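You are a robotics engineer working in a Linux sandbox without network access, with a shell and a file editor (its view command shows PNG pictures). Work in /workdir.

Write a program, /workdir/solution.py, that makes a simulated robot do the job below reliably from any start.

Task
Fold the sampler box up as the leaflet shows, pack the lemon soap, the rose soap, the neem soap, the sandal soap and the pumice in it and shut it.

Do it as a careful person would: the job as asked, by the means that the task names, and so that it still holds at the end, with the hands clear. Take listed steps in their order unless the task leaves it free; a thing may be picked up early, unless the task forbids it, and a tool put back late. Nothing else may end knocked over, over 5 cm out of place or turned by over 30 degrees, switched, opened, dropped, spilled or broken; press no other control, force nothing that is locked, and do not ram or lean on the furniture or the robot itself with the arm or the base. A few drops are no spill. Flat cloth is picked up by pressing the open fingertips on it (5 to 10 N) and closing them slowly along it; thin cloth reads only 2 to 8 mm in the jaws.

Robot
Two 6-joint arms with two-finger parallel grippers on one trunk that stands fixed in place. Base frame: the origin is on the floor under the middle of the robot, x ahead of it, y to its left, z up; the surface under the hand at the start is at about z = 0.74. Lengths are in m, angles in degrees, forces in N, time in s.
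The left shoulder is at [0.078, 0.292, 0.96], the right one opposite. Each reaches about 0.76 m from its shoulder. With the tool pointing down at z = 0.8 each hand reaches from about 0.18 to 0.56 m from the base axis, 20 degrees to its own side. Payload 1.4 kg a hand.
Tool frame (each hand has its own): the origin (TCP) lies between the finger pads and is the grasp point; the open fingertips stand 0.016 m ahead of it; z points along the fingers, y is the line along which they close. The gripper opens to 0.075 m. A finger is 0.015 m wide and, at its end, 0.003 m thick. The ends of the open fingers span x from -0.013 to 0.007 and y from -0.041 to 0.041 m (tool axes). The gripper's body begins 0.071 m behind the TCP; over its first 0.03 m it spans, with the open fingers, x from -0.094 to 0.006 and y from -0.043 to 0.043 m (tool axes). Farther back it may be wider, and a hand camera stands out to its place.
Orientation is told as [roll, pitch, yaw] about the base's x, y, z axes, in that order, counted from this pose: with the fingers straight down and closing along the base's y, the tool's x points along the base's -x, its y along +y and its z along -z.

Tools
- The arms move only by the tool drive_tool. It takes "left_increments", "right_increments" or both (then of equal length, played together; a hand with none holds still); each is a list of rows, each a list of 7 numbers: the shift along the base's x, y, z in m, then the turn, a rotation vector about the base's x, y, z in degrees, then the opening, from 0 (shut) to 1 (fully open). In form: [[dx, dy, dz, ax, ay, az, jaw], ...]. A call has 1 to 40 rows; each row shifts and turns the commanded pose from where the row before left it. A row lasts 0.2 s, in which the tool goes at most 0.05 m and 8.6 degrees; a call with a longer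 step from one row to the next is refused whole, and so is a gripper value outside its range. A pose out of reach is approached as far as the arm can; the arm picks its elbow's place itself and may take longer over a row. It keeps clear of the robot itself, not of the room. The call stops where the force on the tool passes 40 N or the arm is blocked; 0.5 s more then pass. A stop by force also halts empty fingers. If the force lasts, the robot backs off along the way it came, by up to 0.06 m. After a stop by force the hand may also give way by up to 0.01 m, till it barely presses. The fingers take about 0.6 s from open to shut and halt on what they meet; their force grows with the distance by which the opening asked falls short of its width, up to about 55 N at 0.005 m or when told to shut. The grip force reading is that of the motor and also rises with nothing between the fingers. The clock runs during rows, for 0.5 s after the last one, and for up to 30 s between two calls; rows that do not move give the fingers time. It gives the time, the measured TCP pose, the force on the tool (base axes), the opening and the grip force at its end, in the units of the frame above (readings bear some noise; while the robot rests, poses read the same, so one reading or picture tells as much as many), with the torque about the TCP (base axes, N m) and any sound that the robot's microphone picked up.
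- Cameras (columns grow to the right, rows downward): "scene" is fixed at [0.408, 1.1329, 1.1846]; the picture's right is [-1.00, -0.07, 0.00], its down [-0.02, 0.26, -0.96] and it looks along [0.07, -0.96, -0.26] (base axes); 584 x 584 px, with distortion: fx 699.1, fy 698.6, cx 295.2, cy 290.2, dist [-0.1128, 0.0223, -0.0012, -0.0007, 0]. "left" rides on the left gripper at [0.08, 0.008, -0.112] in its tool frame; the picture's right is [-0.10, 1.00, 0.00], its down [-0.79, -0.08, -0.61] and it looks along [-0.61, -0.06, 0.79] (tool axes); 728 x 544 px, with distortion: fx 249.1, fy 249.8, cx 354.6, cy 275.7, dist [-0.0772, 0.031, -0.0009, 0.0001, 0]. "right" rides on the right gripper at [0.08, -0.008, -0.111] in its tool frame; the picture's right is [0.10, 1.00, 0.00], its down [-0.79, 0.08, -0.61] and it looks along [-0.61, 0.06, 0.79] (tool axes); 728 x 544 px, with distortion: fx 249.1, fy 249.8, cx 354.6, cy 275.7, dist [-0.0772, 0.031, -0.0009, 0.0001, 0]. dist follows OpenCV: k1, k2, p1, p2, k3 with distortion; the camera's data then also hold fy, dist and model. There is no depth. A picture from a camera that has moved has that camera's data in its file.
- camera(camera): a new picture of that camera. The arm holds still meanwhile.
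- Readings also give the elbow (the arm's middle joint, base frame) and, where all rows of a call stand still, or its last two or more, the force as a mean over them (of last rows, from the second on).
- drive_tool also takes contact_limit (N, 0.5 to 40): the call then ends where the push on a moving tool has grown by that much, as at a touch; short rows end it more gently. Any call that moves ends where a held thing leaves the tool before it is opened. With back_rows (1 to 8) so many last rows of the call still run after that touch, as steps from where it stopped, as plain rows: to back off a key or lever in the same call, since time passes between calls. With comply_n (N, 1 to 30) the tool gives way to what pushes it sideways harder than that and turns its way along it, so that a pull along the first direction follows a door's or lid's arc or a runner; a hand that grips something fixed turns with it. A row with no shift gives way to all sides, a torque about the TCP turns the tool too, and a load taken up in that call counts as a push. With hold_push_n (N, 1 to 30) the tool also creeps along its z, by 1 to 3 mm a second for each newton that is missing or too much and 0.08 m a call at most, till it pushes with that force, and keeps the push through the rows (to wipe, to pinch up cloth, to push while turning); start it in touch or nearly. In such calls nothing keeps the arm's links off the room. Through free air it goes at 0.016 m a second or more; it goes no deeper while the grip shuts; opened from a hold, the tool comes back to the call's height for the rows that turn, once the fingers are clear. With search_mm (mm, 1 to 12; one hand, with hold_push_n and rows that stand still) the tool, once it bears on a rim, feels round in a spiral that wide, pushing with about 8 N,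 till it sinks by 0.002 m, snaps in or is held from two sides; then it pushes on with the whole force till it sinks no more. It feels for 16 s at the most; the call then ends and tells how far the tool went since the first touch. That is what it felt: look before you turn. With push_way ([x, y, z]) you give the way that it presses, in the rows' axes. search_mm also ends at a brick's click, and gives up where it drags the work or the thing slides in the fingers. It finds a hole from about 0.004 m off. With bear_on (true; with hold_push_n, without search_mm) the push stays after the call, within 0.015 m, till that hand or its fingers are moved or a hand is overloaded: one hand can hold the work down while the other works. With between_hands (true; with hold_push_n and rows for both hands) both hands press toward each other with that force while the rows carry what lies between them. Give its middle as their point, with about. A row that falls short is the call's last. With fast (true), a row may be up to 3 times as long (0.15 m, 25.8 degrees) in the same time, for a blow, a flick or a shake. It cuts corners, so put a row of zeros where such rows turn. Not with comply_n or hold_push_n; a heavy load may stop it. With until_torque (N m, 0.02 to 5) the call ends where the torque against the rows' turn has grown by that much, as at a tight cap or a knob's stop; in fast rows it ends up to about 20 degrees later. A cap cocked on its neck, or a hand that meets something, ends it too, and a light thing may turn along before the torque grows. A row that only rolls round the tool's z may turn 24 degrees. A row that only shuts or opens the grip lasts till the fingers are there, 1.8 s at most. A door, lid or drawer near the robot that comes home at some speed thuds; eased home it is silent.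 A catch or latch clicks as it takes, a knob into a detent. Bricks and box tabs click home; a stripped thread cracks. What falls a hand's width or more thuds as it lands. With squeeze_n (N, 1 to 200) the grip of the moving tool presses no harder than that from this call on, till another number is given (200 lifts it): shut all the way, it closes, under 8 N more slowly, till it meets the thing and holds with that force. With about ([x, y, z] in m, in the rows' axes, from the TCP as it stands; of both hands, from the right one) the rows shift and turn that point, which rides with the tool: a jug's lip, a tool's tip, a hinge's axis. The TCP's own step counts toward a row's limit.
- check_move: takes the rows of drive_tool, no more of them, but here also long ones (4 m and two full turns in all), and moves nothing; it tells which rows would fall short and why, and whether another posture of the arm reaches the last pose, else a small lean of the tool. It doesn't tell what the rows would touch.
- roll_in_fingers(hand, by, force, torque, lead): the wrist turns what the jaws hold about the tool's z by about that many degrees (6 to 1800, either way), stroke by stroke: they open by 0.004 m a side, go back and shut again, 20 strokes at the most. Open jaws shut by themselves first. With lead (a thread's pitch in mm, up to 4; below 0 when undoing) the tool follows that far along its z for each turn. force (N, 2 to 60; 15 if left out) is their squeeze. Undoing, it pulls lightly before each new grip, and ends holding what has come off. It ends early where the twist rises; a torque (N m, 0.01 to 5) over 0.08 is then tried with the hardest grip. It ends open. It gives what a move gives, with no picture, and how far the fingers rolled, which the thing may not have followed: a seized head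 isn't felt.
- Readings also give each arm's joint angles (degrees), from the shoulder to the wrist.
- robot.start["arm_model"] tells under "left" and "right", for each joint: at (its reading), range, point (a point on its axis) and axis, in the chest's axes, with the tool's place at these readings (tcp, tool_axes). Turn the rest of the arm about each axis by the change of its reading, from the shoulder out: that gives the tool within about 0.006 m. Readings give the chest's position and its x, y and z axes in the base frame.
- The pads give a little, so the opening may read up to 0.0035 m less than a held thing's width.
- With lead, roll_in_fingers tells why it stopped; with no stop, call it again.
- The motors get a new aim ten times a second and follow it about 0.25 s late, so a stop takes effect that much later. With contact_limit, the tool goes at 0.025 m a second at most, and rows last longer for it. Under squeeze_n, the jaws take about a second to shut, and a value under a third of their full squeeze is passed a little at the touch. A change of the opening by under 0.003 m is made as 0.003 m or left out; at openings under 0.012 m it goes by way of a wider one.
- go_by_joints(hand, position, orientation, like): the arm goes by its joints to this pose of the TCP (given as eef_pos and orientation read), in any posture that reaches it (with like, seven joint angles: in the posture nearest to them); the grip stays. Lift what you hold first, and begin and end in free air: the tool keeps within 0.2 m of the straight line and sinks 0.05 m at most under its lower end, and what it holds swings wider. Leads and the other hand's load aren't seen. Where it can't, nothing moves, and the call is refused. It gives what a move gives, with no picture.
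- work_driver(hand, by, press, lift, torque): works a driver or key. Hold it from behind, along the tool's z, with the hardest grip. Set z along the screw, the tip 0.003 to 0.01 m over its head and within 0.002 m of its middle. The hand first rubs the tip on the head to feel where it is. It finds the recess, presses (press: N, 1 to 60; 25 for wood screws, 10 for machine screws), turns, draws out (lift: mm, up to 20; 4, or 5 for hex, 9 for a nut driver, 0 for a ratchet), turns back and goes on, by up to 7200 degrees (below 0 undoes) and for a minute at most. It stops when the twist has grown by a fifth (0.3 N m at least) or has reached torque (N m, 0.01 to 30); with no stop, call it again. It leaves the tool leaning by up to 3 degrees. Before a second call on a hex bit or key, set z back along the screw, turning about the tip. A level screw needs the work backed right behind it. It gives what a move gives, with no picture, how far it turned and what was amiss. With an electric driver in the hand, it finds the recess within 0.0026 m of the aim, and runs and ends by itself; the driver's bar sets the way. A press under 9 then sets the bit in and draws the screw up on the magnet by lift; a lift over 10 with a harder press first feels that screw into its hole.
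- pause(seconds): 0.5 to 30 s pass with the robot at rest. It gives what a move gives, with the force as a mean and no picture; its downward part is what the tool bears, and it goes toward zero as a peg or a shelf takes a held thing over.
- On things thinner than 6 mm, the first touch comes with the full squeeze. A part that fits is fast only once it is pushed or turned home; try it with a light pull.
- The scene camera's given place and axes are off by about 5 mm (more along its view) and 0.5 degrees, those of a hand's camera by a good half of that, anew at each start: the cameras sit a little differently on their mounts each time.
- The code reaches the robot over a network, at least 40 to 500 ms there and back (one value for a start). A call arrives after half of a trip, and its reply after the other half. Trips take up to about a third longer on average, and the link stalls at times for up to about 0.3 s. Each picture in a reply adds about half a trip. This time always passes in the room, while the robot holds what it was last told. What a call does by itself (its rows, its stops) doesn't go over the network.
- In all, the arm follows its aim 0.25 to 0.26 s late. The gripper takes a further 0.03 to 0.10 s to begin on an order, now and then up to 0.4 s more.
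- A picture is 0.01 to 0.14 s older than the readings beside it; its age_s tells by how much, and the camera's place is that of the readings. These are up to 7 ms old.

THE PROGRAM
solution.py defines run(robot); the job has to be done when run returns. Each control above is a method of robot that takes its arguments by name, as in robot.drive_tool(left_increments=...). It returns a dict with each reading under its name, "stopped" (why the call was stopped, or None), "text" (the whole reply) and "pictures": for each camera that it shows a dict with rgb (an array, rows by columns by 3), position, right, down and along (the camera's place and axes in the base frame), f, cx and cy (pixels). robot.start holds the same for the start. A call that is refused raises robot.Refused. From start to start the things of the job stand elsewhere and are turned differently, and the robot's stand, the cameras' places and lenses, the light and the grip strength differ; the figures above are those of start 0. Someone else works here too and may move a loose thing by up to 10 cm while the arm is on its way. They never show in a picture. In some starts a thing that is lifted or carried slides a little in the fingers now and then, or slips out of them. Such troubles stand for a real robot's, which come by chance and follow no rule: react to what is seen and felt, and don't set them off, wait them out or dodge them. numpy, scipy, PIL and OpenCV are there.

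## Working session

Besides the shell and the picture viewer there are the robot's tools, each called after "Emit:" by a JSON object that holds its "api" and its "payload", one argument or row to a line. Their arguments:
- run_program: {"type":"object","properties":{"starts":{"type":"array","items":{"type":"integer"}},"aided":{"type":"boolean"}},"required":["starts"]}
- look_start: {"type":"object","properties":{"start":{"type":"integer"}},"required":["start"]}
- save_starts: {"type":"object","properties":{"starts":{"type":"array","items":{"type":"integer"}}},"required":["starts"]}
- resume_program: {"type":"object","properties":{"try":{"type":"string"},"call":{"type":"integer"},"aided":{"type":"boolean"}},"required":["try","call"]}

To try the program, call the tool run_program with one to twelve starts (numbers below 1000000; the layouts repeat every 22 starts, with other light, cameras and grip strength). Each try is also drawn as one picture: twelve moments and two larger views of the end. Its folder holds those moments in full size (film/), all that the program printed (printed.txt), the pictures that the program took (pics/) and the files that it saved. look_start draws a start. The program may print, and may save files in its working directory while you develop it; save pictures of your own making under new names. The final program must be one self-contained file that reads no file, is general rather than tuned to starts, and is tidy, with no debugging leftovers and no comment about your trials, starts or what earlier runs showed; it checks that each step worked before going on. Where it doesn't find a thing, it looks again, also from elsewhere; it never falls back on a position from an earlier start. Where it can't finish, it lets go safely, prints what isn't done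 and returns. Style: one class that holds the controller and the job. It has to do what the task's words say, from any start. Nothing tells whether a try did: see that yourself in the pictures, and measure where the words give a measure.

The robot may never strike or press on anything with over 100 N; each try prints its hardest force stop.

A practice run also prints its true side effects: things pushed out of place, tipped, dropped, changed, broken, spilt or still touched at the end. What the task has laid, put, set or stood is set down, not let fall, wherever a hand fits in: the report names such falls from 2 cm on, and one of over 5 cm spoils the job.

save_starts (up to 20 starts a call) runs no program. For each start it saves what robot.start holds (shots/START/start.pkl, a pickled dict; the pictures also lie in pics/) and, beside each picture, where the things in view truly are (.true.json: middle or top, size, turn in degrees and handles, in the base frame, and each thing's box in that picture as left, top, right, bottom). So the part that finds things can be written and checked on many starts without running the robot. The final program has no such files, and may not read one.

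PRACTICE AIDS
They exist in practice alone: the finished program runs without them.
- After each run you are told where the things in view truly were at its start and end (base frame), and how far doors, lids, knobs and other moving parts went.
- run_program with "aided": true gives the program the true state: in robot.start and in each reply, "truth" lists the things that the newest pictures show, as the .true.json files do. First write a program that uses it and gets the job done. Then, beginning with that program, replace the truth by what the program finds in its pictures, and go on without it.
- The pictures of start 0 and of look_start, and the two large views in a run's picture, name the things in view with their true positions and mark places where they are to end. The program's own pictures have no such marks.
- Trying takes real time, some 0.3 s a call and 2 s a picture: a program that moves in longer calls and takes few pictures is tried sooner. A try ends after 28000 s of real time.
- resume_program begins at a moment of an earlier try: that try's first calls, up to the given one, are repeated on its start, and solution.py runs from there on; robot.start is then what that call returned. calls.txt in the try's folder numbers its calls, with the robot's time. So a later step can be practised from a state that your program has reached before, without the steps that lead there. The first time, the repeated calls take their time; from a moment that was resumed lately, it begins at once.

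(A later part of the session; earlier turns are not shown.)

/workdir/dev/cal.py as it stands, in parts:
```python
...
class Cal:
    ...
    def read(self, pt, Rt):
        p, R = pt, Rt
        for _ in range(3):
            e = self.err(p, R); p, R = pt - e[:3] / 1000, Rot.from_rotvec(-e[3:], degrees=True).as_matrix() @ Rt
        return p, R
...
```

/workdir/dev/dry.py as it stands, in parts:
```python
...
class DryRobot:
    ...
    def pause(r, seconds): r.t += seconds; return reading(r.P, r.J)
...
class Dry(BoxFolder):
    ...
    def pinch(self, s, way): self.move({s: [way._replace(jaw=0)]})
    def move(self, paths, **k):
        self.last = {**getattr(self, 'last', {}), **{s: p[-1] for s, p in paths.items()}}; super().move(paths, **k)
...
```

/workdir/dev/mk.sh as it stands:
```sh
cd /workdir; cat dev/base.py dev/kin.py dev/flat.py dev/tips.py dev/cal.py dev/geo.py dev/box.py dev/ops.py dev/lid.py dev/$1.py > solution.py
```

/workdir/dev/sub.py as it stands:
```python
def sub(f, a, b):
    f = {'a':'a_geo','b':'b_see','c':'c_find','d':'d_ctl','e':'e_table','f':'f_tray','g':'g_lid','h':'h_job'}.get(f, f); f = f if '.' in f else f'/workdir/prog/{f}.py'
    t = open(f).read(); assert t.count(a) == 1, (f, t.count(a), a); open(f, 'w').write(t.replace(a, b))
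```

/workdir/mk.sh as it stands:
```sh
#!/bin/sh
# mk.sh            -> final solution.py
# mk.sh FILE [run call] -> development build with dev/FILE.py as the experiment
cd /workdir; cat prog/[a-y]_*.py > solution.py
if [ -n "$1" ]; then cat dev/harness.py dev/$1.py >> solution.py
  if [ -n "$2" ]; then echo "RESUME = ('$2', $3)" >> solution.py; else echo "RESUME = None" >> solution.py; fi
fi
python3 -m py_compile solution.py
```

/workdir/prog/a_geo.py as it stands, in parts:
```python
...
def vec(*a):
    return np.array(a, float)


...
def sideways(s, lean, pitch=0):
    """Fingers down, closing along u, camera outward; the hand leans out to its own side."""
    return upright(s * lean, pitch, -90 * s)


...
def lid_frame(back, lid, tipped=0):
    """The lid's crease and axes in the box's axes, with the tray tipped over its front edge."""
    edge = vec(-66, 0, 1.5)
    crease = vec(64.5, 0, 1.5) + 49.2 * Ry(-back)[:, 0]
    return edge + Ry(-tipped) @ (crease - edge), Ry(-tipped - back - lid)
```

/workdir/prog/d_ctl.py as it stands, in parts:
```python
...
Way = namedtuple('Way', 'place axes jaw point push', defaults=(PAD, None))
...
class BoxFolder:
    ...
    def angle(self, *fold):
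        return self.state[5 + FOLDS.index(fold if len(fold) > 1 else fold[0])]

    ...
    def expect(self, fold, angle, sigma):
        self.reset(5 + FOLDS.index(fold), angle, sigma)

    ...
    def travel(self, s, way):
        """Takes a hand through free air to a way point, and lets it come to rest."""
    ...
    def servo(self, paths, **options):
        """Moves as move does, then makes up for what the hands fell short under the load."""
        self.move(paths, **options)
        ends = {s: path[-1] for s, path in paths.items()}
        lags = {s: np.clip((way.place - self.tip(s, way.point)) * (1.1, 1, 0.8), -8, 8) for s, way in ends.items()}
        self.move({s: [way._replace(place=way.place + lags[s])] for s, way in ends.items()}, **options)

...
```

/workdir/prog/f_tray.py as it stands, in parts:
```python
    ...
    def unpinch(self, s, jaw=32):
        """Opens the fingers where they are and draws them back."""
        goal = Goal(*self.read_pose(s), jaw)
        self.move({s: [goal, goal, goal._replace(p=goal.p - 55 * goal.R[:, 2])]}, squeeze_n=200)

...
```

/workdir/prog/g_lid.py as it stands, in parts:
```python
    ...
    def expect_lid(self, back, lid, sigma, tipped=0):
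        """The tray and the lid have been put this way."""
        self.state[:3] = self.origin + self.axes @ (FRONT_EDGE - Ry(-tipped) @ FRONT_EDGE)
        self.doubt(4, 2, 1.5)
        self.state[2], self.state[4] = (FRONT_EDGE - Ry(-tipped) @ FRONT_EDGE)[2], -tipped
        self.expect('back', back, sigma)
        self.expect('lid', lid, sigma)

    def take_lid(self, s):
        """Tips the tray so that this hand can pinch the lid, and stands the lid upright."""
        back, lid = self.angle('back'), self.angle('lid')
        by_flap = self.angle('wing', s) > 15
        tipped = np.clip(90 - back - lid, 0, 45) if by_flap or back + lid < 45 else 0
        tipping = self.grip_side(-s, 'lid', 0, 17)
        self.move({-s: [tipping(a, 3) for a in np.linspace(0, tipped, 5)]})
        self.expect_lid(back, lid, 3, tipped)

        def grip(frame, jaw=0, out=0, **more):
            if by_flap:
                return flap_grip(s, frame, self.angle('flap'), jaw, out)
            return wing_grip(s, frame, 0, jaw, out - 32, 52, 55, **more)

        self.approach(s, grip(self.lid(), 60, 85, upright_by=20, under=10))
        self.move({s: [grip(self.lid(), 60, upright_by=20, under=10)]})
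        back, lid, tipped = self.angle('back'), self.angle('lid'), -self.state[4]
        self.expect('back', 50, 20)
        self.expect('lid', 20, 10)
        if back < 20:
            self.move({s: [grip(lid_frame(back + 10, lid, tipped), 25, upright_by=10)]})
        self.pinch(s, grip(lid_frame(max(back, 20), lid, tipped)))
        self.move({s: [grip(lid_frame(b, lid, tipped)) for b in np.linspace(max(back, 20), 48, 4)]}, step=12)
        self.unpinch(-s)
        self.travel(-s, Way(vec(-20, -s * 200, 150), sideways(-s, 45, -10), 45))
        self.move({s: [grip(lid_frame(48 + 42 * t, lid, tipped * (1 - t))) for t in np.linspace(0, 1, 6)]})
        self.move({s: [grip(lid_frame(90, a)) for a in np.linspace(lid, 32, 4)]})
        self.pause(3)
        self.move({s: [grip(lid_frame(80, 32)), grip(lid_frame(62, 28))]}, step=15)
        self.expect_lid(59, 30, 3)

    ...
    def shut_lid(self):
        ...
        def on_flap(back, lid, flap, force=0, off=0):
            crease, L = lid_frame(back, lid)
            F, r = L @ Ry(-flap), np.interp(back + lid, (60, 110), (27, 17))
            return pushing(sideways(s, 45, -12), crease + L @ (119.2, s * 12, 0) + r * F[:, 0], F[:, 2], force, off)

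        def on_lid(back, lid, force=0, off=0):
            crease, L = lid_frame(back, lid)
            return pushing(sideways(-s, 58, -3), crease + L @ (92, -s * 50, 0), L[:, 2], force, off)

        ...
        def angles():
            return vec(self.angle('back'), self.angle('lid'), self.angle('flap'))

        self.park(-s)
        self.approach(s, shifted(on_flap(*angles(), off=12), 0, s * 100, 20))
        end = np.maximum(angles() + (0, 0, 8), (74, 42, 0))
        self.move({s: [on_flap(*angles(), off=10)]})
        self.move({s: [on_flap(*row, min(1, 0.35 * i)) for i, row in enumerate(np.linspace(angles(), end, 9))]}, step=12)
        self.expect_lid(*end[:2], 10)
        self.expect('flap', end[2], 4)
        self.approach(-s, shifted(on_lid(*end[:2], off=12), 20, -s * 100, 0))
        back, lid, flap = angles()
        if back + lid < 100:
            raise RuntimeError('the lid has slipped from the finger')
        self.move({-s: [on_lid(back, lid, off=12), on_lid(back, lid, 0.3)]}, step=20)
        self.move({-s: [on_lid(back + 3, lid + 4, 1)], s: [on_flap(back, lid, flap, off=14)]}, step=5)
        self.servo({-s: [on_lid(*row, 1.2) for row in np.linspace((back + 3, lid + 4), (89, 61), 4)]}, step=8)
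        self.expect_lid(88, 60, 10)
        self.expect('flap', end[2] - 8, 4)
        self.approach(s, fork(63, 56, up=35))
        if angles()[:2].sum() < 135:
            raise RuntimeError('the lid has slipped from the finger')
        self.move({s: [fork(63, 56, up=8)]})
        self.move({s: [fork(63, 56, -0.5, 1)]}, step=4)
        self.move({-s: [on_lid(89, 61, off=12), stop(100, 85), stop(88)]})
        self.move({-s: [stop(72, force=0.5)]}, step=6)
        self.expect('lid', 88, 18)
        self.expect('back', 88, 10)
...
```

```bash
cd /workdir && cat > /tmp/e1.py <<'EOF'
exec(open('/workdir/dev/sub.py').read())
sub('g', """        by_flap = self.angle('wing', s) > 15
        tipped = np.clip(90 - back - lid, 0, 45) if by_flap or back + lid < 45 else 0
""", """        by_flap, tipped = self.angle('wing', s) > 15, np.clip(90 - back - lid, 0, 45)
""")
sub('g', """        if back < 20:
            self.move({s: [grip(lid_frame(back + 10, lid, tipped), 25, upright_by=10)]})
        self.pinch(s, grip(lid_frame(max(back, 20), lid, tipped)))
        self.move({s: [grip(lid_frame(b, lid, tipped)) for b in np.linspace(max(back, 20), 48, 4)]}, step=12)
        self.unpinch(-s)
        self.travel(-s, Way(vec(-20, -s * 200, 150), sideways(-s, 45, -10), 45))
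        self.move({s: [grip(lid_frame(48 + 42 * t, lid, tipped * (1 - t))) for t in np.linspace(0, 1, 6)]})
        self.move({s: [grip(lid_frame(90, a)) for a in np.linspace(lid, 32, 4)]})
        self.pause(3)
""", """        pinched, raised = max(back, 20 - lid), max(back, 48 - lid)
        if pinched > back:
            self.move({s: [grip(lid_frame((back + pinched) / 2, lid, tipped), 25, upright_by=10)]})
        self.pinch(s, grip(lid_frame(pinched, lid, tipped)))
        self.move({s: [grip(lid_frame(b, lid, tipped)) for b in np.linspace(pinched, raised, 4)]}, step=12)
        self.unpinch(-s)
        self.travel(-s, Way(vec(-20, -s * 200, 150), sideways(-s, 45, -10), 45))
        # While the back wall leans over the tray, its own crease bends rather than the lid's.
        path = (raised, lid, tipped), (min(90, 114 - tipped), 10, tipped), (90, 10, min(24, tipped)), (90, 10, 0), (90, 32, 0)
        self.move({s: [grip(lid_frame(*row)) for leg in zip(path, path[1:]) for row in np.linspace(*leg, 4)[1:]]})
        self.pause(3)
""")
EOF
python3 /tmp/e1.py && sh mk.sh && FINE=1 python3 dev/dry.py 378,-45,0,lid 378,75,0,lid 420,-65,0,lid 2>&1 | grep -v "fold_wing\|fold_flap\|inspect"
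```

```text
['378', '-45', '0', 'lid'] robot 127 s, cpu 1 s
  take_lid 1 24      box 0@24tr
['378', '75', '0', 'lid'] robot 127 s, cpu 1 s
  take_lid -1 24     box 0@24tl
['420', '-65', '0', 'lid'] robot 128 s, cpu 1 s
  take_lid 1 14      tilt -11@14l
  take_lid 1 20      tilt -7@20l
  take_lid 1 21      tilt -3@21l
  take_lid 1 22      tilt -3@22l
  take_lid 1 24      box 0@24tr
```

```bash
cd /workdir && for s in 4 6 15 13; do echo == $s; grep -n "=====" runs/093_start$s/log.txt | tail -3; ls runs/093_start$s/ck | sort -n | tail -4 | tr '\n' ' '; echo; done; cat dev/l.sh; cat dev/harness.py | head -80
```

```text
== 4
419:#402 t766 ===== pack the soaps and the pumice [368,56,-1 e+5,+0,+0.3] B43 L13 P56 wl100~ wr101
433:#415 t786 ===== shut the lid [368,56,-1 e+5,+0,+0.5] B43 L13(16) P56~ wl100~ wr101
459:#439 t821 ===== shut the lid [332,46,7 e+5,+2,+0.3] B46 L23 P56 wl100 wr101~
402.pkl 415.pkl 439.pkl 489.pkl 
== 6
399:#382 t753 ===== pack the soaps and the pumice [375,-73,1 e-2,-8,-0.7] B44(40) L13 P58~ wl100~ wr101~
414:#396 t776 ===== shut the lid [375,-73,1 e-2,-7,-0.9] B44(40) L13 P58~ wl100~ wr101
441:#421 t814 ===== shut the lid [309,-28,-12 e-10,-5,+0.4] B40 L20 P58~ wl100 wr101
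382.pkl 396.pkl 421.pkl 472.pkl 
== 15
428:#408 t890 ===== pack the soaps and the pumice [370,-102,1 e-1,-2,+0.3] B43 L13 P58~ wl101 wr101~
442:#421 t913 ===== shut the lid [370,-102,1 e-3,-2,+0.1] B43(40) L13 P58~ wl101~ wr101
468:#445 t956 ===== shut the lid [301,-80,-16 e-4,-2,-0.1] B43 L22 P58 wl101~ wr101
408.pkl 421.pkl 445.pkl 496.pkl 
== 13
384:#369 t887 ===== pack the soaps and the pumice [376,62,-4 e-2,-7,+0.2] B42(38) L15 P56~ wl101~ wr101~
399:#383 t916 ===== pack the soaps and the pumice [376,62,-4 e-2,-6,+0.3] B42(37) L15 P56~ wl101 wr101~
415:#398 t949 ===== shut the lid [376,62,-4 e-3,-7,+0.1] B42(37) L15 P56~ wl101~ wr101
369.pkl 383.pkl 398.pkl 449.pkl 
#!/bin/sh
# l.sh RUN START FROM TO : log lines by call number
awk -v a=$3 -v b=$4 '{n=substr($1,2)+0; if (n>=a && n<=b) print}' /workdir/runs/$1_start$2/log.txt | sed 's/np.float64//g; s/stops so far[^|]*//; s/<place_blank:[0-9]*//; s/<raise_side:[0-9]*//;s/<fold_ear:[0-9]*//; s/<fold_lid:[0-9]*//; s/ t[0-9]* / /' | grep -v "${X:-@@@}" | cut -c1-${W:-170}


# ================================================================ development harness
import pickle, time, sys, glob, traceback, os
AB = ['', 'F', 'T', 'I', 'B', 'L', 'P', 'sl', 'fl', 'bl', 'wl', 'sr', 'fr', 'br', 'wr']
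TN = {'front wall': 'front', 'wall top': 'top', 'inner wall': 'inner', 'back wall': 'back', 'lid': 'lid', 'lid flap': 'flap'}
for _s in SIDES: TN.update({f'{HAND[_s]} side': ('side', _s), f'{HAND[_s]} front ear': ('ear', _s, -1), f'{HAND[_s]} back ear': ('ear', _s, 1), f'{HAND[_s]} lid wing': ('wing', _s)})
class Stop(BaseException): pass
import types; sys.modules['sol'] = types.ModuleType('sol'); sys.modules['sol'].Goal = Goal; sys.modules['sol'].Way = Way; Goal.__module__ = Way.__module__ = 'sol'
class Dev(BoxFolder):
    def __init__(self, robot):
        super().__init__(robot); self.n = 0; self.T = {}; self.tb = None; self.ts = {}; self.np = 0; self.fresh = set(); self.note(robot.start)
        if RESUME and robot.start.get("clock", 0) > 5:
            self.__dict__.update(pickle.load(open(glob.glob(f'/workdir/runs/{RESUME[0]}*')[0] + f'/ck/{RESUME[1]}.pkl', 'rb'))); self.np = self.j = 0
        self.out = open('log.txt', 'w', buffering=1); os.makedirs('ck', exist_ok=True); os.makedirs('lk', exist_ok=True)
    def say(self, *a): print(f"#{self.n} t{self.reading.get('clock', 0):.0f}", *a, file=self.out)
    def note(self, r):
        self.fresh = set()
        for t in r.get('truth') or []:
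            n = t['name'].replace('sampler box ', '')
            if n in TN: self.T[AB[FOLDS.index(TN[n])]] = t['now']; self.fresh.add(AB[FOLDS.index(TN[n])])
            elif n == 'sampler box': self.tb = t
            elif n in SOAPS: self.ts[n] = t
    def truth(self, est=False):
        s = ''
        if self.tb:
            c = np.array(self.tb['centre'][:2]) * 1000; h = wrap(self.tb['yaw'] + 90)
            s = f"[{c[0]:.0f},{c[1]:.0f},{h:.0f}" + (f" t{self.tb['tilt']}" if self.tb.get('tilt') else '') + (f" e{self.state[0] - c[0]:+.0f},{self.state[1] - c[1]:+.0f},{wrap(self.state[5] - h):+.1f}" if est else '') + ']'
        for k, a in enumerate(AB):
            if not a: continue
            t, e, sg = self.T.get(a, 0), self.state[5 + k], math.sqrt(self.spread[5 + k, 5 + k])
            if getattr(self, 'locked', 0) and a not in 'B L P wl wr'.split(): continue
            if est and (abs(t) > 1.5 or abs(e) > 1.5): s += f" {a}{t:.0f}{'' if a in self.fresh else '~'}" + (f"({e:.0f}{'?' * (sg > 4.01)})" if abs(e - t) > 3 or sg > 4.01 else '')
            elif abs(t) > 1.5 and a in self.fresh: s += f" {a}{t:.0f}"
        return s
    def where(self):
        f = sys._getframe(2); w = []
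        while f:
            if f.f_code.co_name not in ('call', 'move', 'run', 'achieve', 'logged', 'placed', 'experiment', 'travel', 'rise', 'work', '<lambda>', '<listcomp>', '<module>', 'look', 'picture', 'pause') and f.f_code.co_filename == run.__code__.co_filename: w.append(f'{f.f_code.co_name}:{f.f_lineno - f.f_code.co_firstlineno}')
            f = f.f_back
        return '<'.join(w[:2])
    def call(self, tool, **a):
        r = super().call(tool, **a); self.n += 1; self.note(r)
        extra = ' | '.join(l for l in r['text'].split('\n') if l and not l.startswith(('left_', 'right_', 'chest', 'clock', 'left joints', 'right joints', 'truth')))
        if tool == 'camera': self.np += 1; self.pic = r['pictures'][a['camera']]
        else:
            hs = [s for s in SIDES if HAND[s] + '_increments' in a]; F = lambda v: ','.join('%.0f' % x for x in v)
            self.say(self.where(), *[f"{HAND[s][0]}@{F(self.tip(s))} w{self.width(s):.1f} F{F(self.axes.T @ r[HAND[s] + '_wrist_force'])}" for s in hs], self.truth(), '!' + extra[:260] if extra or r['stopped'] else '')
        return r
    def picture(self, s):
        snap = pickle.dumps({k: v for k, v in self.__dict__.items() if k in ('state', 'spread', 'visited', 'mounts', 'origin', 'axes', 'soaps', 'held', 'T', 'tb', 'ts', 'goal')})
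        v = super().picture(s); self.lastview = v
        pickle.dump(dict(s=s, snap=snap, read={k: x for k, x in self.reading.items() if k not in ('pictures', 'truth')}, pic={k: x for k, x in self.pic.items() if k != 'rgb'}, T=self.T, tb=self.tb, ts=self.ts, where=self.where(), png=cv2.imencode('.png', np.asarray(self.pic['rgb'])[..., ::-1])[1]), open(f'lk/{self.n:04d}.pkl', 'wb'))
        return v
    def look(self, s):
        t0 = time.process_time(); v = super().look(s); w = self.lastview.fit
        self.say(self.where(), 'LOOK', HAND.get(s, 'scene'), 'ok' if v else 'LOST', f'{w.hits.sum():.0f}/{w.shown.sum():.0f} s{w.surprise:.0f} {time.process_time() - t0:.1f}s', self.truth(True)); return v
    def achieve(self, what, done, act, tries=4):
        self.k = getattr(self, 'k', 0); self.j = getattr(self, 'j', 0) + 1
        if self.j <= self.k: return
        if what.startswith(getattr(experiment, 'stop', '@')): raise Stop
        def logged():
            self.check(); self.say('=====', what, self.truth(True))
            try: act()
            except Exception as e: self.say('TROUBLE', repr(e)); self.troubles = getattr(self, 'troubles', 0) + 1; raise
        super().achieve(what, done, logged, min(tries, getattr(experiment, 'tries', 99)) if tries == 4 else tries); self.k = self.j
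    def spot(self, s, name):
        o = super().spot(s, name); t = self.ts.get(name); w = self.lastview.fit
        self.say(self.where(), 'SPOT', name, f'box {w.hits.sum():.0f}/{w.shown.sum():.0f}', o and f'm{o.match:.2f} {o.place[:2].round()} {o.yaw:.0f} h{o.size[2]:.0f}', t and f"true {np.round(np.array(t['centre']) * 1000 - TABLE)} {wrap(t['yaw'], 180):.0f}", self.packed.get(name, ''), self.truth(True)); return o
    def map_table(self, views):
        super().map_table(views); self.say('MAP', f'near {self.near_edge:.0f} left {self.left_edge:.0f} y {self.work_y}', [self.stage_x(k, self.work_y) for k in ('walls', 'front', 'lid')], self.in_the_way(self.work_y), len(self.soaps))
    def check(self):
        pickle.dump({k: ({a: b for a, b in v.items() if a != 'pictures'} if k == 'reading' else v) for k, v in self.__dict__.items() if k not in ('robot', 'out', 'pic', 'lastview', 'j', 'recent') and not callable(v)}, open(f'ck/{self.n}.pkl', 'wb'))
def run(robot):
    D = Dev(robot)
    try: experiment(D)
    except Stop: pass
    except Exception: D.say('EXC', traceback.format_exc()); print(traceback.format_exc()[-300:])
    D.check(); D.say('END', D.truth(True))
```

```bash
cd /workdir && W=150 X='park\|inspect:4\|approach:2' dev/l.sh 093 15 421 475
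```

```text
#421 put:17<pack_next:21 SPOT pumice box 145/146 m0.78 [ 347. -136.] -88 h18 true [ 348. -135.   12.] -89 (-27, -31, True) [370,-102,1 e-3,-2,+0.1] B4
#421 ===== shut the lid [370,-102,1 e-3,-2,+0.1] B43(40) L13 P58~ wl101~ wr101
#424 approach:4<shut_lid:33 LOOK left ok 186/192 s3 0.1s [370,-102,1 e-3,-2,+0.0] B43 L13 P58 wl101 wr101
#425 shut_lid:35 l@169,12,163 w0.0 F-3,3,-2 [370,-102,1] B43 L13 P58 wl101 wr101 
#426       truth [370,-102,1] B43 L13 P58 wl101 wr101
#427 shut_lid:36 l@10,11,161 w0.0 F1,-0,2 [370,-103,1] B90 L27 P58 wl101 wr101 
#428       truth [370,-103,1] B90 L27 P58 wl101 wr101
#431 approach:4<shut_lid:39 LOOK right ok 227/227 s11 1.1s [370,-103,1 e-5,-1,+0.2] B90 L27 P58 wl101 wr101
#432 shut_lid:43 r@28,-52,138 w0.0 F2,0,-1 [370,-103,1] B90 L27 P58 wl101 wr101 
#433       truth [370,-103,1] B90 L27 P58 wl101 wr101
#434 shut_lid:44 l@-8,10,175 w0.0 F0,-0,-1 r@16,-51,134 w0.0 F0,1,1 [356,-103,-1] B90 L26 P58 wl101 wr101 
#435       truth [356,-103,-1] B90 L26 P58 wl101 wr101
#436 servo:2<shut_lid:45 r@-9,-51,104 w0.0 F1,0,1 [314,-92,-19] B83 L20 P58 wl101 wr101 
#437 servo:5<shut_lid:45 r@-13,-49,103 w0.0 F1,-1,-1 [314,-92,-19] B85 L20 P58 wl101 wr101 
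#438       truth [314,-92,-19] B85 L20 P58 wl101 wr101
#440 approach:4<shut_lid:48 LOOK left ok 179/188 s8 3.2s [314,-92,-19 e-5,-1,-0.5] B90 L46 P58 wl101 wr101
#440 TROUBLE RuntimeError('the box has been moved')
#441 unpinch:3<let_go:10 l@7,51,172 w73.6 F1,-1,-1 [300,-83,-18] B73 L30 P58 wl101 wr101 
#442 unpinch:3<let_go:10 r@71,-85,135 w12.2 F-1,-1,0 [299,-83,-19] B73 L30 P58 wl101 wr101 
#445 inspect:5 LOOK right ok 288/297 s11 2.3s [301,-80,-16 e-4,-2,-0.1] B43 L22 P58 wl101~ wr101
#445 ===== shut the lid [301,-80,-16 e-4,-2,-0.1] B43 L22 P58 wl101~ wr101
#449 approach:4<shut_lid:33 LOOK left ok 165/168 s8 0.1s [301,-80,-16 e-4,-3,-0.1] B43 L22 P58 wl101 wr101
#450 shut_lid:35 l@151,11,173 w0.0 F-2,1,0 [301,-80,-16] B43 L22 P58 wl101 wr101 
#451       truth [301,-80,-16] B43 L22 P58 wl101 wr101
#452 shut_lid:36 l@8,9,161 w0.0 F2,-0,1 [301,-80,-16] B81 L38 P58 wl101 wr101 
#453       truth [301,-80,-16] B81 L38 P58 wl101 wr101
#457 approach:4<shut_lid:39 LOOK right ok 277/287 s8 1.3s [301,-80,-16 e-6,-2,-0.5] B81 L38 P58 wl101 wr101
#458 shut_lid:43 r@28,-45,138 w0.0 F1,-0,-0 [301,-80,-16] B82 L38 P58 wl101 wr101 
#459       truth [301,-80,-16] B82 L38 P58 wl101 wr101
#460 shut_lid:44 l@-4,9,172 w0.0 F1,-0,-1 r@15,-47,131 w0.0 F2,1,1 [301,-80,-16] B89 L38 P58 wl101 wr101 
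#461       truth [301,-80,-16] B89 L38 P58 wl101 wr101
#462 servo:2<shut_lid:45 r@-13,-47,103 w0.0 F2,1,2 [300,-80,-17] B90 L60 P58 wr101 
#463 servo:5<shut_lid:45 r@-12,-48,104 w0.0 F-1,0,2 [300,-80,-17] L60 P58 wl101 wr101 
#464       truth [300,-80,-17] L60 P58 wl101 wr101
#466 approach:4<shut_lid:48 LOOK left ok 171/173 s14 1.3s [300,-80,-17 e-6,-2,+0.0] B90 L60 P58 wl101 wr101
#467 shut_lid:51 l@-31,19,103 w61.8 F1,-0,0 [300,-80,-17] L60 P58 wl101 wr101 
#468       truth [300,-80,-17] L60 P58 wl101 wr101
#469 shut_lid:52 l@-33,21,96 w61.8 F0,-0,2 [300,-80,-17] L62 P58 wl101 wr101 
#470       truth [300,-80,-17] L63 P58 wl101 wr101
#471 shut_lid:53 r@87,20,40 w0.0 F-1,-0,1 [300,-80,-17] B90 L63 P58 wl101 wr101 
#472       truth [300,-80,-17] B90 L63 P58 wl101 wr101
#473 shut_lid:54 r@70,19,39 w0.0 F1,1,-0 [300,-80,-17] B90 L63 P58 wl101 wr101 
#474       truth [300,-80,-17] B90 L63 P58 wl101 wr101
#475 servo:2<shut_lid:58 l@-29,20,83 w42.6 F-1,-1,1 r@70,19,40 w0.0 F3,-1,0 [300,-80,-17] B87 L73 P95 wl101 wr101 
```

```bash
cd /workdir && cat > /tmp/e2.py <<'EOF'
exec(open('/workdir/dev/sub.py').read())
sub('g', """        back, lid, flap = angles()
        if back + lid < 100:
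            raise RuntimeError('the lid has slipped from the finger')
        self.move({-s: [on_lid(back, lid, off=12), on_lid(back, lid, 0.3)]}, step=20)
        self.move({-s: [on_lid(back + 3, lid + 4, 1)], s: [on_flap(back, lid, flap, off=14)]}, step=5)
        self.servo({-s: [on_lid(*row, 1.2) for row in np.linspace((back + 3, lid + 4), (89, 61), 4)]}, step=8)
        self.expect_lid(88, 60, 10)
        self.expect('flap', end[2] - 8, 4)
""", """        if angles()[:2].sum() < 100:
            raise RuntimeError('the lid has slipped from the finger')
        flap = self.angle('flap')
        self.servo({s: [on_flap(*row, 1.5) for row in np.linspace(angles(), (89, 55, flap), 6)[1:]]}, step=8)
        self.move({-s: [on_lid(89, 55, off=30), on_lid(89, 55, off=12), on_lid(89, 55, 0.3)]}, step=20)
        self.move({-s: [on_lid(89, 59, 1)], s: [on_flap(89, 55, flap, off=14)]}, step=5)
        self.servo({-s: [on_lid(89, 61, 1.2)]}, step=8)
        self.expect_lid(88, 60, 10)
        self.expect('flap', end[2] - 8, 4)
""")
EOF
python3 /tmp/e2.py && sh mk.sh && FINE=1 python3 dev/dry.py 378,-45,0,shut 378,95,0,shut 420,-65,0,shut 2>&1 | grep -v "fold_wing\|fold_flap\|inspect"; sh mk.sh x2 093_start15 421
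```

```text
['378', '-45', '0', 'shut'] robot 54 s, cpu 0 s
  shut_lid 1,[74. 42. 64.] 54 arms 22@54:f/body
  shut_lid 1,[74. 42. 64.] 55 arms 39@55:f/body
  shut_lid 1,[74. 42. 64.] 59 arms 45@59:f/body
['378', '95', '0', 'shut'] robot 55 s, cpu 0 s
  shut_lid -1,[74. 42. 64.] 54 arms 22@54:body/f
  shut_lid -1,[74. 42. 64.] 55 arms 39@55:body/f
  shut_lid -1,[74. 42. 64.] 59 arms 45@59:body/f
['420', '-65', '0', 'shut'] robot 55 s, cpu 1 s
  shut_lid 1 35      tilt -4@35l
  shut_lid 1 36      tilt -2@36l
  shut_lid -1 54     tilt -5@54r
  shut_lid 1,[74. 42. 64.] 54 arms 19@54:f/f
  shut_lid 1,[74. 42. 64.] 55 arms 39@55:f/body
  shut_lid 1,[74. 42. 64.] 59 arms 45@59:f/body
```

```bash
cd /workdir && cat prog/c_find.py && grep -n "BEAM" prog/a_geo.py prog/b_see.py && grep -n "def screen_off" -A22 prog/b_see.py
```

```text
CELL = 4
GRID = table_grid(CELL)


def find_fingertips(view, p, R, jaw):
    """Where the camera sees the open fingertips, less where they should be, in the tool's axes; or None."""
    pixels = []
    for s in SIDES:
        x, y = project(view, (p + R @ vec(4, s * (jaw / 2 + 1), 16))[None])[0][0].astype(int) - (22, 20)
        patch = cv2.resize(view.grey[y:y + 50, x:x + 44], None, fx=4, fy=4, interpolation=cv2.INTER_CUBIC)
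        finger, ground = np.percentile(patch[-30:], 10), min(np.median(patch[:30]), np.percentile(patch[:120], 40))
        labels = cv2.connectedComponents((patch < (finger + ground) / 2).astype(np.uint8))[1]
        label = np.bincount(labels[-1][labels[-1] > 0], minlength=1).argmax()
        ys, xs = np.nonzero(labels == label)
        if label == 0 or ys.min() < 8 or ground - finger < 25 or np.ptp(xs[ys < ys.min() + 12]) > 34:
            return None
        pixels.append((x + (xs[ys < ys.min() + 8].mean() + 0.5) / 4 - 0.5, y + ys.min() / 4 - 0.5))
    a, b = rays(view, pixels)
    far = np.linalg.lstsq(np.c_[a, -b], R[:, 1] * (jaw + 3.5), rcond=None)[0]
    return R.T @ (view.eye + (a * far[0] + b * far[1]) / 2 - p) - vec(5.6, 0, 15.5)


def table_reach(views, middle, outward):
    """How far the table reaches from a point on it in a direction: to the straight step that most pictures show."""
    reach, along = np.arange(6, 400, 3), np.arange(-220, 220, 5)
    grid = middle + reach[:, None, None] * outward + along[:, None] * np.cross(EZ, outward)
    total, count = 0, 0
    for view in views:
        light, seen = from_above(view, np.log(view.grey + 10), grid)
        tint = from_above(view, np.hypot(view.warm, view.leafy), grid)[0]
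        plain = (seen & (tint < 0.05))[:-4] & seen[4:] & (from_above(view, view.card, grid)[0] < 0.5)[4:]
        total += (np.clip(np.abs(light[4:] - light[:-4]) - 0.02, 0, 0.1) * plain).sum(1)
        count += plain.sum(1)
    step = np.convolve(total / (count + 30), np.ones(3) / 3, 'same')
    return reach[2 + np.argmax(step > 0.75 * step.max())] + 3


def bare_table(view):
    """The cells of the table's map where a picture shows plain table."""
    light = np.log(view.grey + 10)
    plain = (cv2.morphologyEx(light, cv2.MORPH_GRADIENT, np.ones((3, 3))) < 0.16) & (np.hypot(view.warm, view.leafy) < 0.05)
    bare, seen = from_above(view, plain.astype(np.float32), GRID)
    return cv2.morphologyEx((seen & (bare > 0.9)).astype(np.uint8), cv2.MORPH_OPEN, np.ones((7, 7)))


def cells(points):
    index = np.round((points[..., :2] - GRID[0, 0, :2]) / CELL).astype(np.int32)
    return np.clip(index, 0, np.array(GRID.shape[:2], np.int32) - 1)


def footprint(solids):
    """The cells of the table's map that lie under the solids."""
    mask = np.zeros(GRID.shape[:2], np.uint8)
    for solid in solids:
        cv2.fillConvexPoly(mask, cv2.convexHull(cells(solid)[:, ::-1].copy()), 1)
    return mask > 0


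def distance_to(mask):
    return cv2.distanceTransform((~mask).astype(np.uint8), cv2.DIST_L2, 5) * CELL


def lookup(table, points):
    return table[tuple(np.moveaxis(cells(points), -1, 0))]


# Each soap's hue, how far that may stray, and its least and its usual saturation.
SOAPS = {'lemon soap': (22, 9, 0.1, 0.33), 'rose soap': (-46, 11, 0.04, 0.15), 'neem soap': (88, 22, 0.05, 0.2),
         'sandal soap': (-8, 6, 0.13, 0.35), 'pumice': (-127, 22, 0.04, 0.16)}
SOAP_SIZE = vec(52, 34, 18)
LABEL = np.array([[0.43 * cs(a)[0], 0.41 * cs(a)[1], 0.5] for a in range(0, 360, 20)])
BLOCK = cuboid(*[(-0.5, 0.5)] * 3)


def soap_corners(soap):
    return soap.place + (BLOCK * soap.size) @ Rz(soap.yaw).T


def colour_map(view, name):
    """How much each pixel has a soap's colour."""
    hue, stray, least, usual = SOAPS[name]
    saturation = np.hypot(view.warm, 1.155 * view.leafy)
    least = least * np.where(cv2.blur(view.grey, (3, 3)) < 55, 1.35, 1)
    off = np.abs(wrap(np.degrees(np.arctan2(1.155 * view.leafy, view.warm)) - hue))
    strong = np.clip((saturation - least) / (0.28 * usual), 0, 1) * (saturation < 1.9 * usual)
    return np.clip((stray - off) / 3 + 1, 0, 1) * strong


def fit_soap(view, colour, place, size, labelled):
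    """The block of this size, near this place, whose picture best overlaps the colour."""
    (x, y), depth = [a[0] for a in project(view, place[None])]
    half = int(60 * view.focal[0] / depth) + 4
    corner = np.maximum(0, [int(x) - half, int(y) - half])
    window = np.s_[corner[1]:int(y) + half, corner[0]:int(x) + half]
    seen = view.screen[window] > depth
    patch = colour[window] * seen
    shape = np.vstack([BLOCK * (size - 1.2), LABEL * size])

    def overlap(guess, label=labelled):
        pixels = project(view, vec(*guess[:2], place[2]) + shape @ Rz(2 * guess[2]).T)[0]
        pixels = np.round((pixels - corner + 0.5) * 48 - 8).astype(np.int32)
        drawn = np.zeros(3 * np.array(patch.shape), np.uint8)
        cv2.fillConvexPoly(drawn, cv2.convexHull(pixels[:8]), 255, cv2.LINE_8, 4)
        if label:
            cv2.fillConvexPoly(drawn, pixels[8:], 0, cv2.LINE_8, 4)
        drawn = cv2.resize(drawn, patch.shape[::-1], interpolation=cv2.INTER_AREA) * seen / 255
        return 1 - np.abs(drawn - patch).sum() / (drawn.sum() + patch.sum() + 1)

    def improved(guess, step, tries):
        simplex = guess + step * np.vstack([np.zeros(3), np.eye(3)])
        options = dict(initial_simplex=simplex, maxfev=tries, xatol=0.2, fatol=1e-3)
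        return minimize(lambda g: -overlap(g), guess, method='Nelder-Mead', options=options)

    rough = min((improved(vec(*place[:2], yaw / 2), 7, 20) for yaw in (0, 45, 90, 135)), key=lambda fit: fit.fun)
    best = improved(rough.x, 3, 70).x
    soap = SimpleNamespace(place=vec(*best[:2], place[2]), yaw=wrap(2 * best[2], 180), size=size,
                           match=overlap(best), blur=depth / view.focal[0])
    showing = in_sight(view, *project(view, soap.place + shape @ Rz(soap.yaw).T))
    soap.whole = showing.all()
    soap.likely = soap.whole and soap.match > 0.83
    if labelled:
        soap.likely = showing[8:].mean() > 0.7 and soap.match > max(0.68, overlap(best, False))
    return soap


def soaps_in(view, name):
    """What may be the soap of this name, told by its colour, its size and its pale label; the likeliest first."""
    colour = colour_map(view, name)
    mask = cv2.morphologyEx((colour > 0.8).astype(np.uint8), cv2.MORPH_OPEN, np.ones((2, 2)))
    found = []
    for outline in cv2.findContours(cv2.dilate(mask, np.ones((3, 3))), cv2.RETR_EXTERNAL, cv2.CHAIN_APPROX_SIMPLE)[0]:
        pixels = outline[:, 0].astype(float)
        place = on_plane(view, [(pixels.min(0) + pixels.max(0)) / 2], 9)[0]
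        area = cv2.contourArea(cv2.convexHull(outline))
        true_area = area * ((place - view.eye) @ view.axes[:, 2] / view.focal[0]) ** 2
        if area > 60 and 400 < true_area < 7000 and 100 < place[0] < 850 and abs(place[1]) < 560:
            found.append(fit_soap(view, colour, place, SOAP_SIZE, True))
            if found[-1].match < 0.78 and found[-1].blur < 1.2:
                for size in (SOAP_SIZE, SOAP_SIZE[[0, 2, 1]]):
                    found.append(fit_soap(view, colour, on_plane(view, [pixels.mean(0)], size[2] / 2)[0], size, False))
    return sorted(found, key=lambda soap: soap.likely + soap.match, reverse=True)


prog/a_geo.py:113:BEAM = cuboid((-200, 155), (-500, 500), (32, 113))
59:def screen_off(view, solids, margin):
60-    """Notes from what depth on the solids hide the picture."""
61-    for solid in solids:
62-        pixels, depth = project(view, solid)
63-        if depth.max() > 20:
64-            near = max(depth.min(), 20)
65-            patch = np.zeros(view.screen.shape, np.uint8)
66-            hull = cv2.convexHull(pixels.astype(np.int32))
67-            cv2.fillConvexPoly(patch, hull, 1)
68-            cv2.polylines(patch, [hull], True, 1, int(2 * min(margin * view.focal[0] / max(depth.mean(), 20), 30)) + 3)
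69-            np.minimum(view.screen, near, out=view.screen, where=patch > 0)
70-
71-
72-def in_sight(view, pixels, depth):
73-    height, width = view.screen.shape
74-    x, y = np.moveaxis(np.round(pixels).astype(int), -1, 0)
75-    inside = (x > 3) & (y > 3) & (x < width - 4) & (y < height - 4) & (depth > 30)
76-    return inside & (view.screen[np.clip(y, 0, height - 1), np.clip(x, 0, width - 1)] > depth + 3)
77-
78-
79-def seen_edges(view, state, picked):
80-    """Those of the picked edge samples that show: on the box's outline, or as a cut edge in front of more card."""
81-    frames = panel_frames(state)
```

```bash
cd /workdir && grep -n "=====\|TROUBLE\|SPOT\|MAP" runs/093_start11/log.txt | sed 's/np.float64//g' | cut -c1-210 | head -50
```

```text
1:#0 t0 ===== find the box [367,-115,-175 e+33,+115,+175.0]
28:#27 t35 MAP near 167 left 261 y -55.0 [358, 384, 376] ['lemon soap', 'rose soap', 'sandal soap', 'pumice'] 5
29:#27 t35 ===== make room [367,-115,-175 e+4,+9,+0.8]
31:#29 t43 slide_soap:17<shift_soap:5 SPOT sandal soap box 180/199 m0.88 [ 225. -298.] -10 h18 true [ 220. -306.    9.] -10  [367,-115,-175 e+3,+9,+0.7]
35:#33 t50 slide_soap:28<shift_soap:5 SPOT rose soap box 193/200 m0.89 [ 350. -299.] 22 h18 true [ 344. -309.    9.] 21  [367,-115,-175 e+3,+9,+0.8]
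36:#34 t50 slide_soap:28<shift_soap:5 SPOT sandal soap box 192/200 m0.89 [ 303. -333.] -5 h18 true [ 296. -342.    9.] -6  [367,-115,-175 e+3,+9,+0.8]
37:#34 t50 ===== make room [367,-115,-175 e+3,+9,+0.8]
40:#37 t58 pick:6<shift_soap:9 SPOT lemon soap box 35/35 m0.89 [281.  80.] -44 h18 true [282.  71.   9.] -44  [367,-115,-175 e+4,+9,+0.8]
44:#40 t64 TROUBLE RuntimeError('the fingers missed the lemon soap')
49:#44 t76 ===== make room [367,-115,-175 e+4,+7,+0.5]
52:#47 t80 pick:6<shift_soap:9 SPOT lemon soap box 97/97 None true [207. 114.   9.] -47  [367,-115,-175 e+3,+7,+0.6]
53:#47 t80 ===== make room [367,-115,-175 e+3,+7,+0.6]
54:#48 t80 seek:3<find_soaps:3 SPOT lemon soap box 19/20 m0.84 [209. 121.] -52 h18 true [207. 114.   9.] -47  [367,-115,-175 e+3,+7,+0.6]
57:#51 t92 slide_soap:17<shift_soap:5 SPOT lemon soap box 40/40 None true [207. 114.   9.] -47  [367,-115,-175 e+2,+10,+0.6]
58:#52 t92 slide_soap:28<shift_soap:5 SPOT neem soap box 39/41 m0.79 [265. 180.] -39 h18 true [266. 172.   9.] -41  [367,-115,-175 e+2,+10,+0.6]
59:#53 t92 slide_soap:28<shift_soap:5 SPOT lemon soap box 41/41 None true [207. 114.   9.] -47  [367,-115,-175 e+2,+10,+0.6]
60:#53 t92 ===== make room [367,-115,-175 e+2,+10,+0.6]
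61:#54 t92 seek:3<find_soaps:3 SPOT lemon soap box 103/103 m0.85 [211. 119.] -54 h18 true [207. 114.   9.] -47  [367,-115,-175 e+3,+10,+0.8]
63:#56 t95 slide_soap:17<shift_soap:5 SPOT lemon soap box 41/43 m0.89 [207. 121.] -47 h18 true [207. 114.   9.] -47  [367,-115,-175 e+3,+10,+0.8]
65:#57 t96 TROUBLE RuntimeError('a hand could not reach its place')
70:#61 t108 ===== make room [367,-115,-175 e+3,+10,+0.8]
73:#64 t118 slide_soap:17<shift_soap:5 SPOT lemon soap box 39/39 None true [207. 114.   9.] -47  [367,-115,-175 e+3,+10,+0.8]
74:#65 t118 slide_soap:28<shift_soap:5 SPOT neem soap box 38/38 m0.81 [266. 180.] -40 h18 true [266. 172.   9.] -41  [367,-115,-175 e+3,+10,+0.8]
75:#66 t118 slide_soap:28<shift_soap:5 SPOT lemon soap box 30/30 None true [207. 114.   9.] -47  [367,-115,-175 e+3,+10,+0.8]
76:#66 t118 ===== make room [367,-115,-175 e+3,+10,+0.8]
77:#67 t118 seek:3<find_soaps:3 SPOT lemon soap box 102/102 m0.85 [211. 119.] -54 h18 true [207. 114.   9.] -47  [367,-115,-175 e+3,+10,+0.8]
79:#69 t121 slide_soap:17<shift_soap:5 SPOT lemon soap box 41/42 None true [207. 114.   9.] -47  [367,-115,-175 e+3,+10,+0.8]
80:#70 t121 slide_soap:28<shift_soap:5 SPOT neem soap box 40/41 m0.80 [266. 180.] -40 h18 true [266. 172.   9.] -41  [367,-115,-175 e+3,+10,+0.8]
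81:#71 t121 slide_soap:28<shift_soap:5 SPOT lemon soap box 41/41 None true [207. 114.   9.] -47  [367,-115,-175 e+3,+10,+0.8]
82:#71 t121 ===== make room [367,-115,-175 e+3,+10,+0.8]
83:#72 t121 seek:3<find_soaps:3 SPOT lemon soap box 102/102 m0.85 [211. 119.] -54 h18 true [207. 114.   9.] -47  [367,-115,-175 e+3,+10,+0.8]
85:#74 t124 slide_soap:17<shift_soap:5 SPOT lemon soap box 40/40 None true [207. 114.   9.] -47  [367,-115,-175 e+3,+10,+0.8]
86:#75 t124 slide_soap:28<shift_soap:5 SPOT neem soap box 38/38 m0.80 [266. 179.] -40 h18 true [266. 172.   9.] -41  [367,-115,-175 e+3,+10,+0.8]
87:#76 t124 slide_soap:28<shift_soap:5 SPOT lemon soap box 38/38 None true [207. 114.   9.] -47  [367,-115,-175 e+3,+10,+0.8]
88:#76 t124 ===== make room [367,-115,-175 e+3,+10,+0.8]
89:#77 t124 seek:3<find_soaps:3 SPOT lemon soap box 102/102 m0.85 [210. 120.] -53 h18 true [207. 114.   9.] -47  [367,-115,-175 e+3,+10,+0.8]
91:#79 t127 slide_soap:17<shift_soap:5 SPOT lemon soap box 39/41 None true [207. 114.   9.] -47  [367,-115,-175 e+3,+10,+0.7]
92:#80 t127 slide_soap:28<shift_soap:5 SPOT neem soap box 38/40 m0.80 [267. 179.] -39 h18 true [266. 172.   9.] -41  [367,-115,-175 e+3,+10,+0.7]
93:#81 t127 slide_soap:28<shift_soap:5 SPOT lemon soap box 37/39 None true [207. 114.   9.] -47  [367,-115,-175 e+3,+10,+0.7]
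94:#81 t127 ===== make room [367,-115,-175 e+3,+10,+0.7]
95:#82 t127 seek:3<find_soaps:3 SPOT lemon soap box 102/102 m0.85 [210. 119.] -53 h18 true [207. 114.   9.] -47  [367,-115,-175 e+3,+10,+0.8]
97:#84 t130 slide_soap:17<shift_soap:5 SPOT lemon soap box 38/40 None true [207. 114.   9.] -47  [367,-115,-175 e+3,+10,+0.8]
98:#85 t130 slide_soap:28<shift_soap:5 SPOT neem soap box 38/40 m0.80 [266. 179.] -39 h18 true [266. 172.   9.] -41  [367,-115,-175 e+3,+10,+0.8]
99:#86 t130 slide_soap:28<shift_soap:5 SPOT lemon soap box 37/39 None true [207. 114.   9.] -47  [367,-115,-175 e+3,+10,+0.7]
100:#86 t130 ===== make room [367,-115,-175 e+3,+10,+0.7]
101:#87 t130 seek:3<find_soaps:3 SPOT lemon soap box 102/102 m0.85 [210. 120.] -53 h18 true [207. 114.   9.] -47  [367,-115,-175 e+3,+10,+0.7]
103:#89 t133 slide_soap:17<shift_soap:5 SPOT lemon soap box 38/39 None true [207. 114.   9.] -47  [367,-115,-175 e+3,+10,+0.7]
104:#90 t133 slide_soap:28<shift_soap:5 SPOT neem soap box 37/39 m0.80 [266. 178.] -39 h18 true [266. 172.   9.] -41  [367,-115,-175 e+3,+10,+0.7]
105:#91 t133 slide_soap:28<shift_soap:5 SPOT lemon soap box 37/39 None true [207. 114.   9.] -47  [367,-115,-175 e+3,+10,+0.7]
106:#91 t133 ===== make room [367,-115,-175 e+3,+10,+0.7]
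```

```bash
cd /workdir && sed -n 1,175p prog/a_geo.py; grep -n "meet" runs/093_start11/log.txt | cut -c1-400 | head -3
```

```text
"""Folds the sampler box as the leaflet shows, packs the four soaps and the pumice in it and shuts it.

Lengths are in mm, angles in degrees, forces in N; z counts from the table. A side s is +1 (left) or -1 (right),
for the hands as for the box. The box's axes start in the middle of its base: u toward the lid, v to the left.
"""
import math
import re
from collections import Counter, namedtuple
from contextlib import suppress
from itertools import product
from types import SimpleNamespace

import cv2
import numpy as np
from scipy.linalg import block_diag
from scipy.optimize import minimize, nnls
from scipy.spatial.transform import Rotation

TABLE = np.array([0, 0, 740.0])
SIDES = (1, -1)
HAND = {1: 'left', -1: 'right'}
EX, EY, EZ = np.eye(3)
DOWN = np.diag([-1.0, 1.0, -1.0])


# ---------------------------------------------------------------- turns and solids

def cs(a):
    return math.cos(math.radians(a)), math.sin(math.radians(a))


def Rx(a):
    c, s = cs(a)
    return np.array([[1, 0, 0], [0, c, -s], [0, s, c]])


def Ry(a):
    c, s = cs(a)
    return np.array([[c, 0, s], [0, 1, 0], [-s, 0, c]])


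def Rz(a):
    c, s = cs(a)
    return np.array([[c, -s, 0], [s, c, 0], [0, 0, 1]])


def turn(vector):
    return cv2.Rodrigues(np.radians(np.asarray(vector, float)))[0]


def turn_of(R):
    return Rotation.from_matrix(R).as_rotvec(degrees=True)


def wrap(a, period=360):
    return (a + period / 2) % period - period / 2


def unit(v):
    return v / (np.linalg.norm(v, axis=-1, keepdims=True) + 1e-12)


def vec(*a):
    return np.array(a, float)


def cuboid(xs, ys, zs):
    return np.array([[x, y, z] for x in xs for y in ys for z in zs], float)


def rod(a, b, radius):
    u = unit(np.cross(np.subtract(b, a), [0.3, 0.5, 0.81]))
    v = unit(np.cross(np.subtract(b, a), u))
    return np.array([end + radius * (cs(t)[0] * u + cs(t)[1] * v) for end in (a, b) for t in range(0, 360, 45)])


def gap(A, B):
    """Distance between the convex hulls of two sets of points."""
    middle = A.mean(0)
    M = np.zeros((5, len(A) + len(B)))
    M[:3] = np.vstack([A - middle, middle - B]).T
    M[3, :len(A)] = M[4, len(A):] = 1e5
    return np.linalg.norm(M[:3] @ nnls(M, vec(0, 0, 0, 1e5, 1e5), maxiter=2000)[0])


def clearance(solids, others, enough):
    """Least distance between two lists of convex solids, or 'enough' where it is more."""
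    if not solids or not others:
        return enough
    (lo, hi), (lo2, hi2) = [[np.array([f(p, 0) for p in ps]) for f in (np.min, np.max)] for ps in (solids, others)]
    apart = np.linalg.norm(np.maximum(0, np.maximum(lo[:, None] - hi2, lo2 - hi[:, None])), axis=2)
    for k in np.argsort(apart, axis=None):
        i, j = divmod(k, len(others))
        if apart[i, j] >= enough or enough < 0.5:
            break
        enough = min(enough, gap(solids[i], others[j]))
    return enough


# ---------------------------------------------------------------- the arms

JOINT_LOW, JOINT_HIGH = vec(-148, -88, 2, -88, 2, -118), vec(173, 118, 175, 88, 178, 118)
JOINT_STIFFNESS = vec(320, 380, 300, 20, 15, 10) * 1000
FLANGE_TO_TCP = vec(44, 0, 166.3)
TIP = vec(0, 0, 16)
PAD = vec(-2, 0, 16)
FINGER = [(16, -8, 4, 2.5), (-8, -28, 5, 6.5), (-28, -46, 6, 15), (-40, -58, 6, 20), (-56, -94, 6, 24)]
GRIPPER = [cuboid((-96, 8), (-43, 43), (-62, -92)), rod((-44, 0, -92), (-44, 0, -195), 31),
           cuboid((-15, 75), (-10, 10), (-112, -124)), cuboid((72, 102), (-18, 18), (-103, -133))]
WRIST_MOTOR = rod((-100, 0, 0), (30, 0, 0), 32)
WRIST_LINK = cuboid((-35, 35), (-35, 35), (-30, 60))
FOREARM = cuboid((-88, -32), (-30, 30), (30, 245))
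BEAM = cuboid((-200, 155), (-500, 500), (32, 113))


def chain(s, q):
    """The place and the axes of each of an arm's six joints."""
    base, R1 = vec(60, 300 * s, 220), Rz(-s * q[0])
    shoulder, R2 = base + 20 * R1[:, 0], R1 @ Ry(q[1])
    elbow, R3 = shoulder + 264 * R2[:, 2], R2 @ Ry(q[2])
    wrist, R4 = elbow + R3 @ vec(-60, 0, 245), R3 @ Ry(q[3])
    flange, R5 = wrist + 74 * R4[:, 2], R4 @ Rx(s * (90 - q[4]))
    return np.array([base, shoulder, elbow, wrist, flange, flange]), [R1, R2, R3, R4, R5, R5 @ Rz(-s * q[5])]


def forward(s, q):
    places, axes = chain(s, q)
    return places[5] + axes[5] @ FLANGE_TO_TCP, axes[5]


def inverse(s, p, R):
    """The joint angles for a pose, and how many degrees they keep from their limits (below 0: out of reach)."""
    w = p - R @ FLANGE_TO_TCP - vec(60, 300 * s, 220)
    heading = math.degrees(math.atan2(w[1], w[0]))
    M = Rz(-heading) @ R
    sway = -math.degrees(math.asin(max(-1, min(1, M[1, 2]))))
    pitch = math.degrees(math.atan2(M[0, 2], M[2, 2])) % 360
    N = (Ry(pitch) @ Rx(sway)).T @ M
    roll = math.degrees(math.atan2(N[1, 0], N[0, 0]))
    out, up = math.hypot(w[0], w[1]) - 20 - 74 * cs(pitch)[1], w[2] - 74 * cs(pitch)[0]
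    upper, lower = 264, math.hypot(60, 245)
    k = (out * out + up * up - upper * upper - lower * lower) / (2 * upper * lower)
    bend = math.acos(max(-1, min(1, k)))
    q2 = math.degrees(math.atan2(out, up) - math.atan2(lower * math.sin(bend), upper + lower * math.cos(bend)))
    q3 = math.degrees(bend + math.atan2(60, 245))
    q = vec(-s * heading, q2, q3, pitch - q2 - q3, 90 - s * sway, -s * roll)
    stretch = math.degrees(bend) - 15 if k < 1 else -15 - 300 * (k - 1)
    return q, min((q - JOINT_LOW).min(), (JOINT_HIGH - q).min(), stretch)


def jacobian(s, q, point):
    """The shift of a point of the tool, per radian of each joint, and each joint's axis."""
    places, (R1, _, _, R4, _, R6) = chain(s, q)
    axes = np.array([-s * EZ, R1[:, 1], R1[:, 1], R1[:, 1], -s * R4[:, 0], -s * R6[:, 2]])
    return np.cross(axes, places[5] + R6 @ (FLANGE_TO_TCP + point) - places), axes


def error_modes(s, q):
    """How the tool's true pose may differ from its reading: joint offsets, the arm's and the tool's mounting."""
    p, R = forward(s, q)
    shifts, axes = jacobian(s, q, np.zeros(3))
    joints = np.c_[np.radians(shifts), axes] * vec(1.5, 1.5, 1.5, 4, 4, 4)[:, None]
    lean = np.c_[np.radians(np.cross([EX, EY], p - vec(60, 300 * s, 180))), [EX, EY]] * 0.7
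    return np.vstack([joints, lean, 8 * np.eye(3, 6), block_diag(R.T, 0.4 * R.T)]).T


def finger_solids(jaw):
    solids = []
    for s in SIDES:
        for pair in zip(FINGER, FINGER[1:]):
            solids.append(np.array([[x, s * (jaw / 2 + y), z] for z, a, b, t in pair for x in (a, b) for y in (0, t)]))
        solids.append(cuboid((-94, 6), (s * jaw / 2, s * (jaw / 2 + 24)), (-56, -72)))
    return solids


64:#57 t96 slide_soap:21<shift_soap:5 l@137,-238,50 w0.0 F1,0,1 [367,-115,-175] !left hand out of reach, approached as far as the arm can: row 3 (row 3: the arm would meet the robot's body; short by 0.017 m and 0.0 degrees)
134:#115 t149 slide_soap:21<shift_soap:5 l@139,-237,50 w0.0 F0,1,0 [367,-115,-175] !left hand out of reach, approached as far as the arm can: row 3 (row 3: the arm would meet the robot's body; short by 0.018 m and 0.0 degrees)
144:#123 t173 slide_soap:21<shift_soap:5 l@139,-241,44 w0.0 F-0,0,-1 [367,-115,-175] !left hand out of reach, approached as far as the arm can: row 3 (row 3: the arm would meet the robot's body; short by 0.012 m and 0.0 degrees)
```

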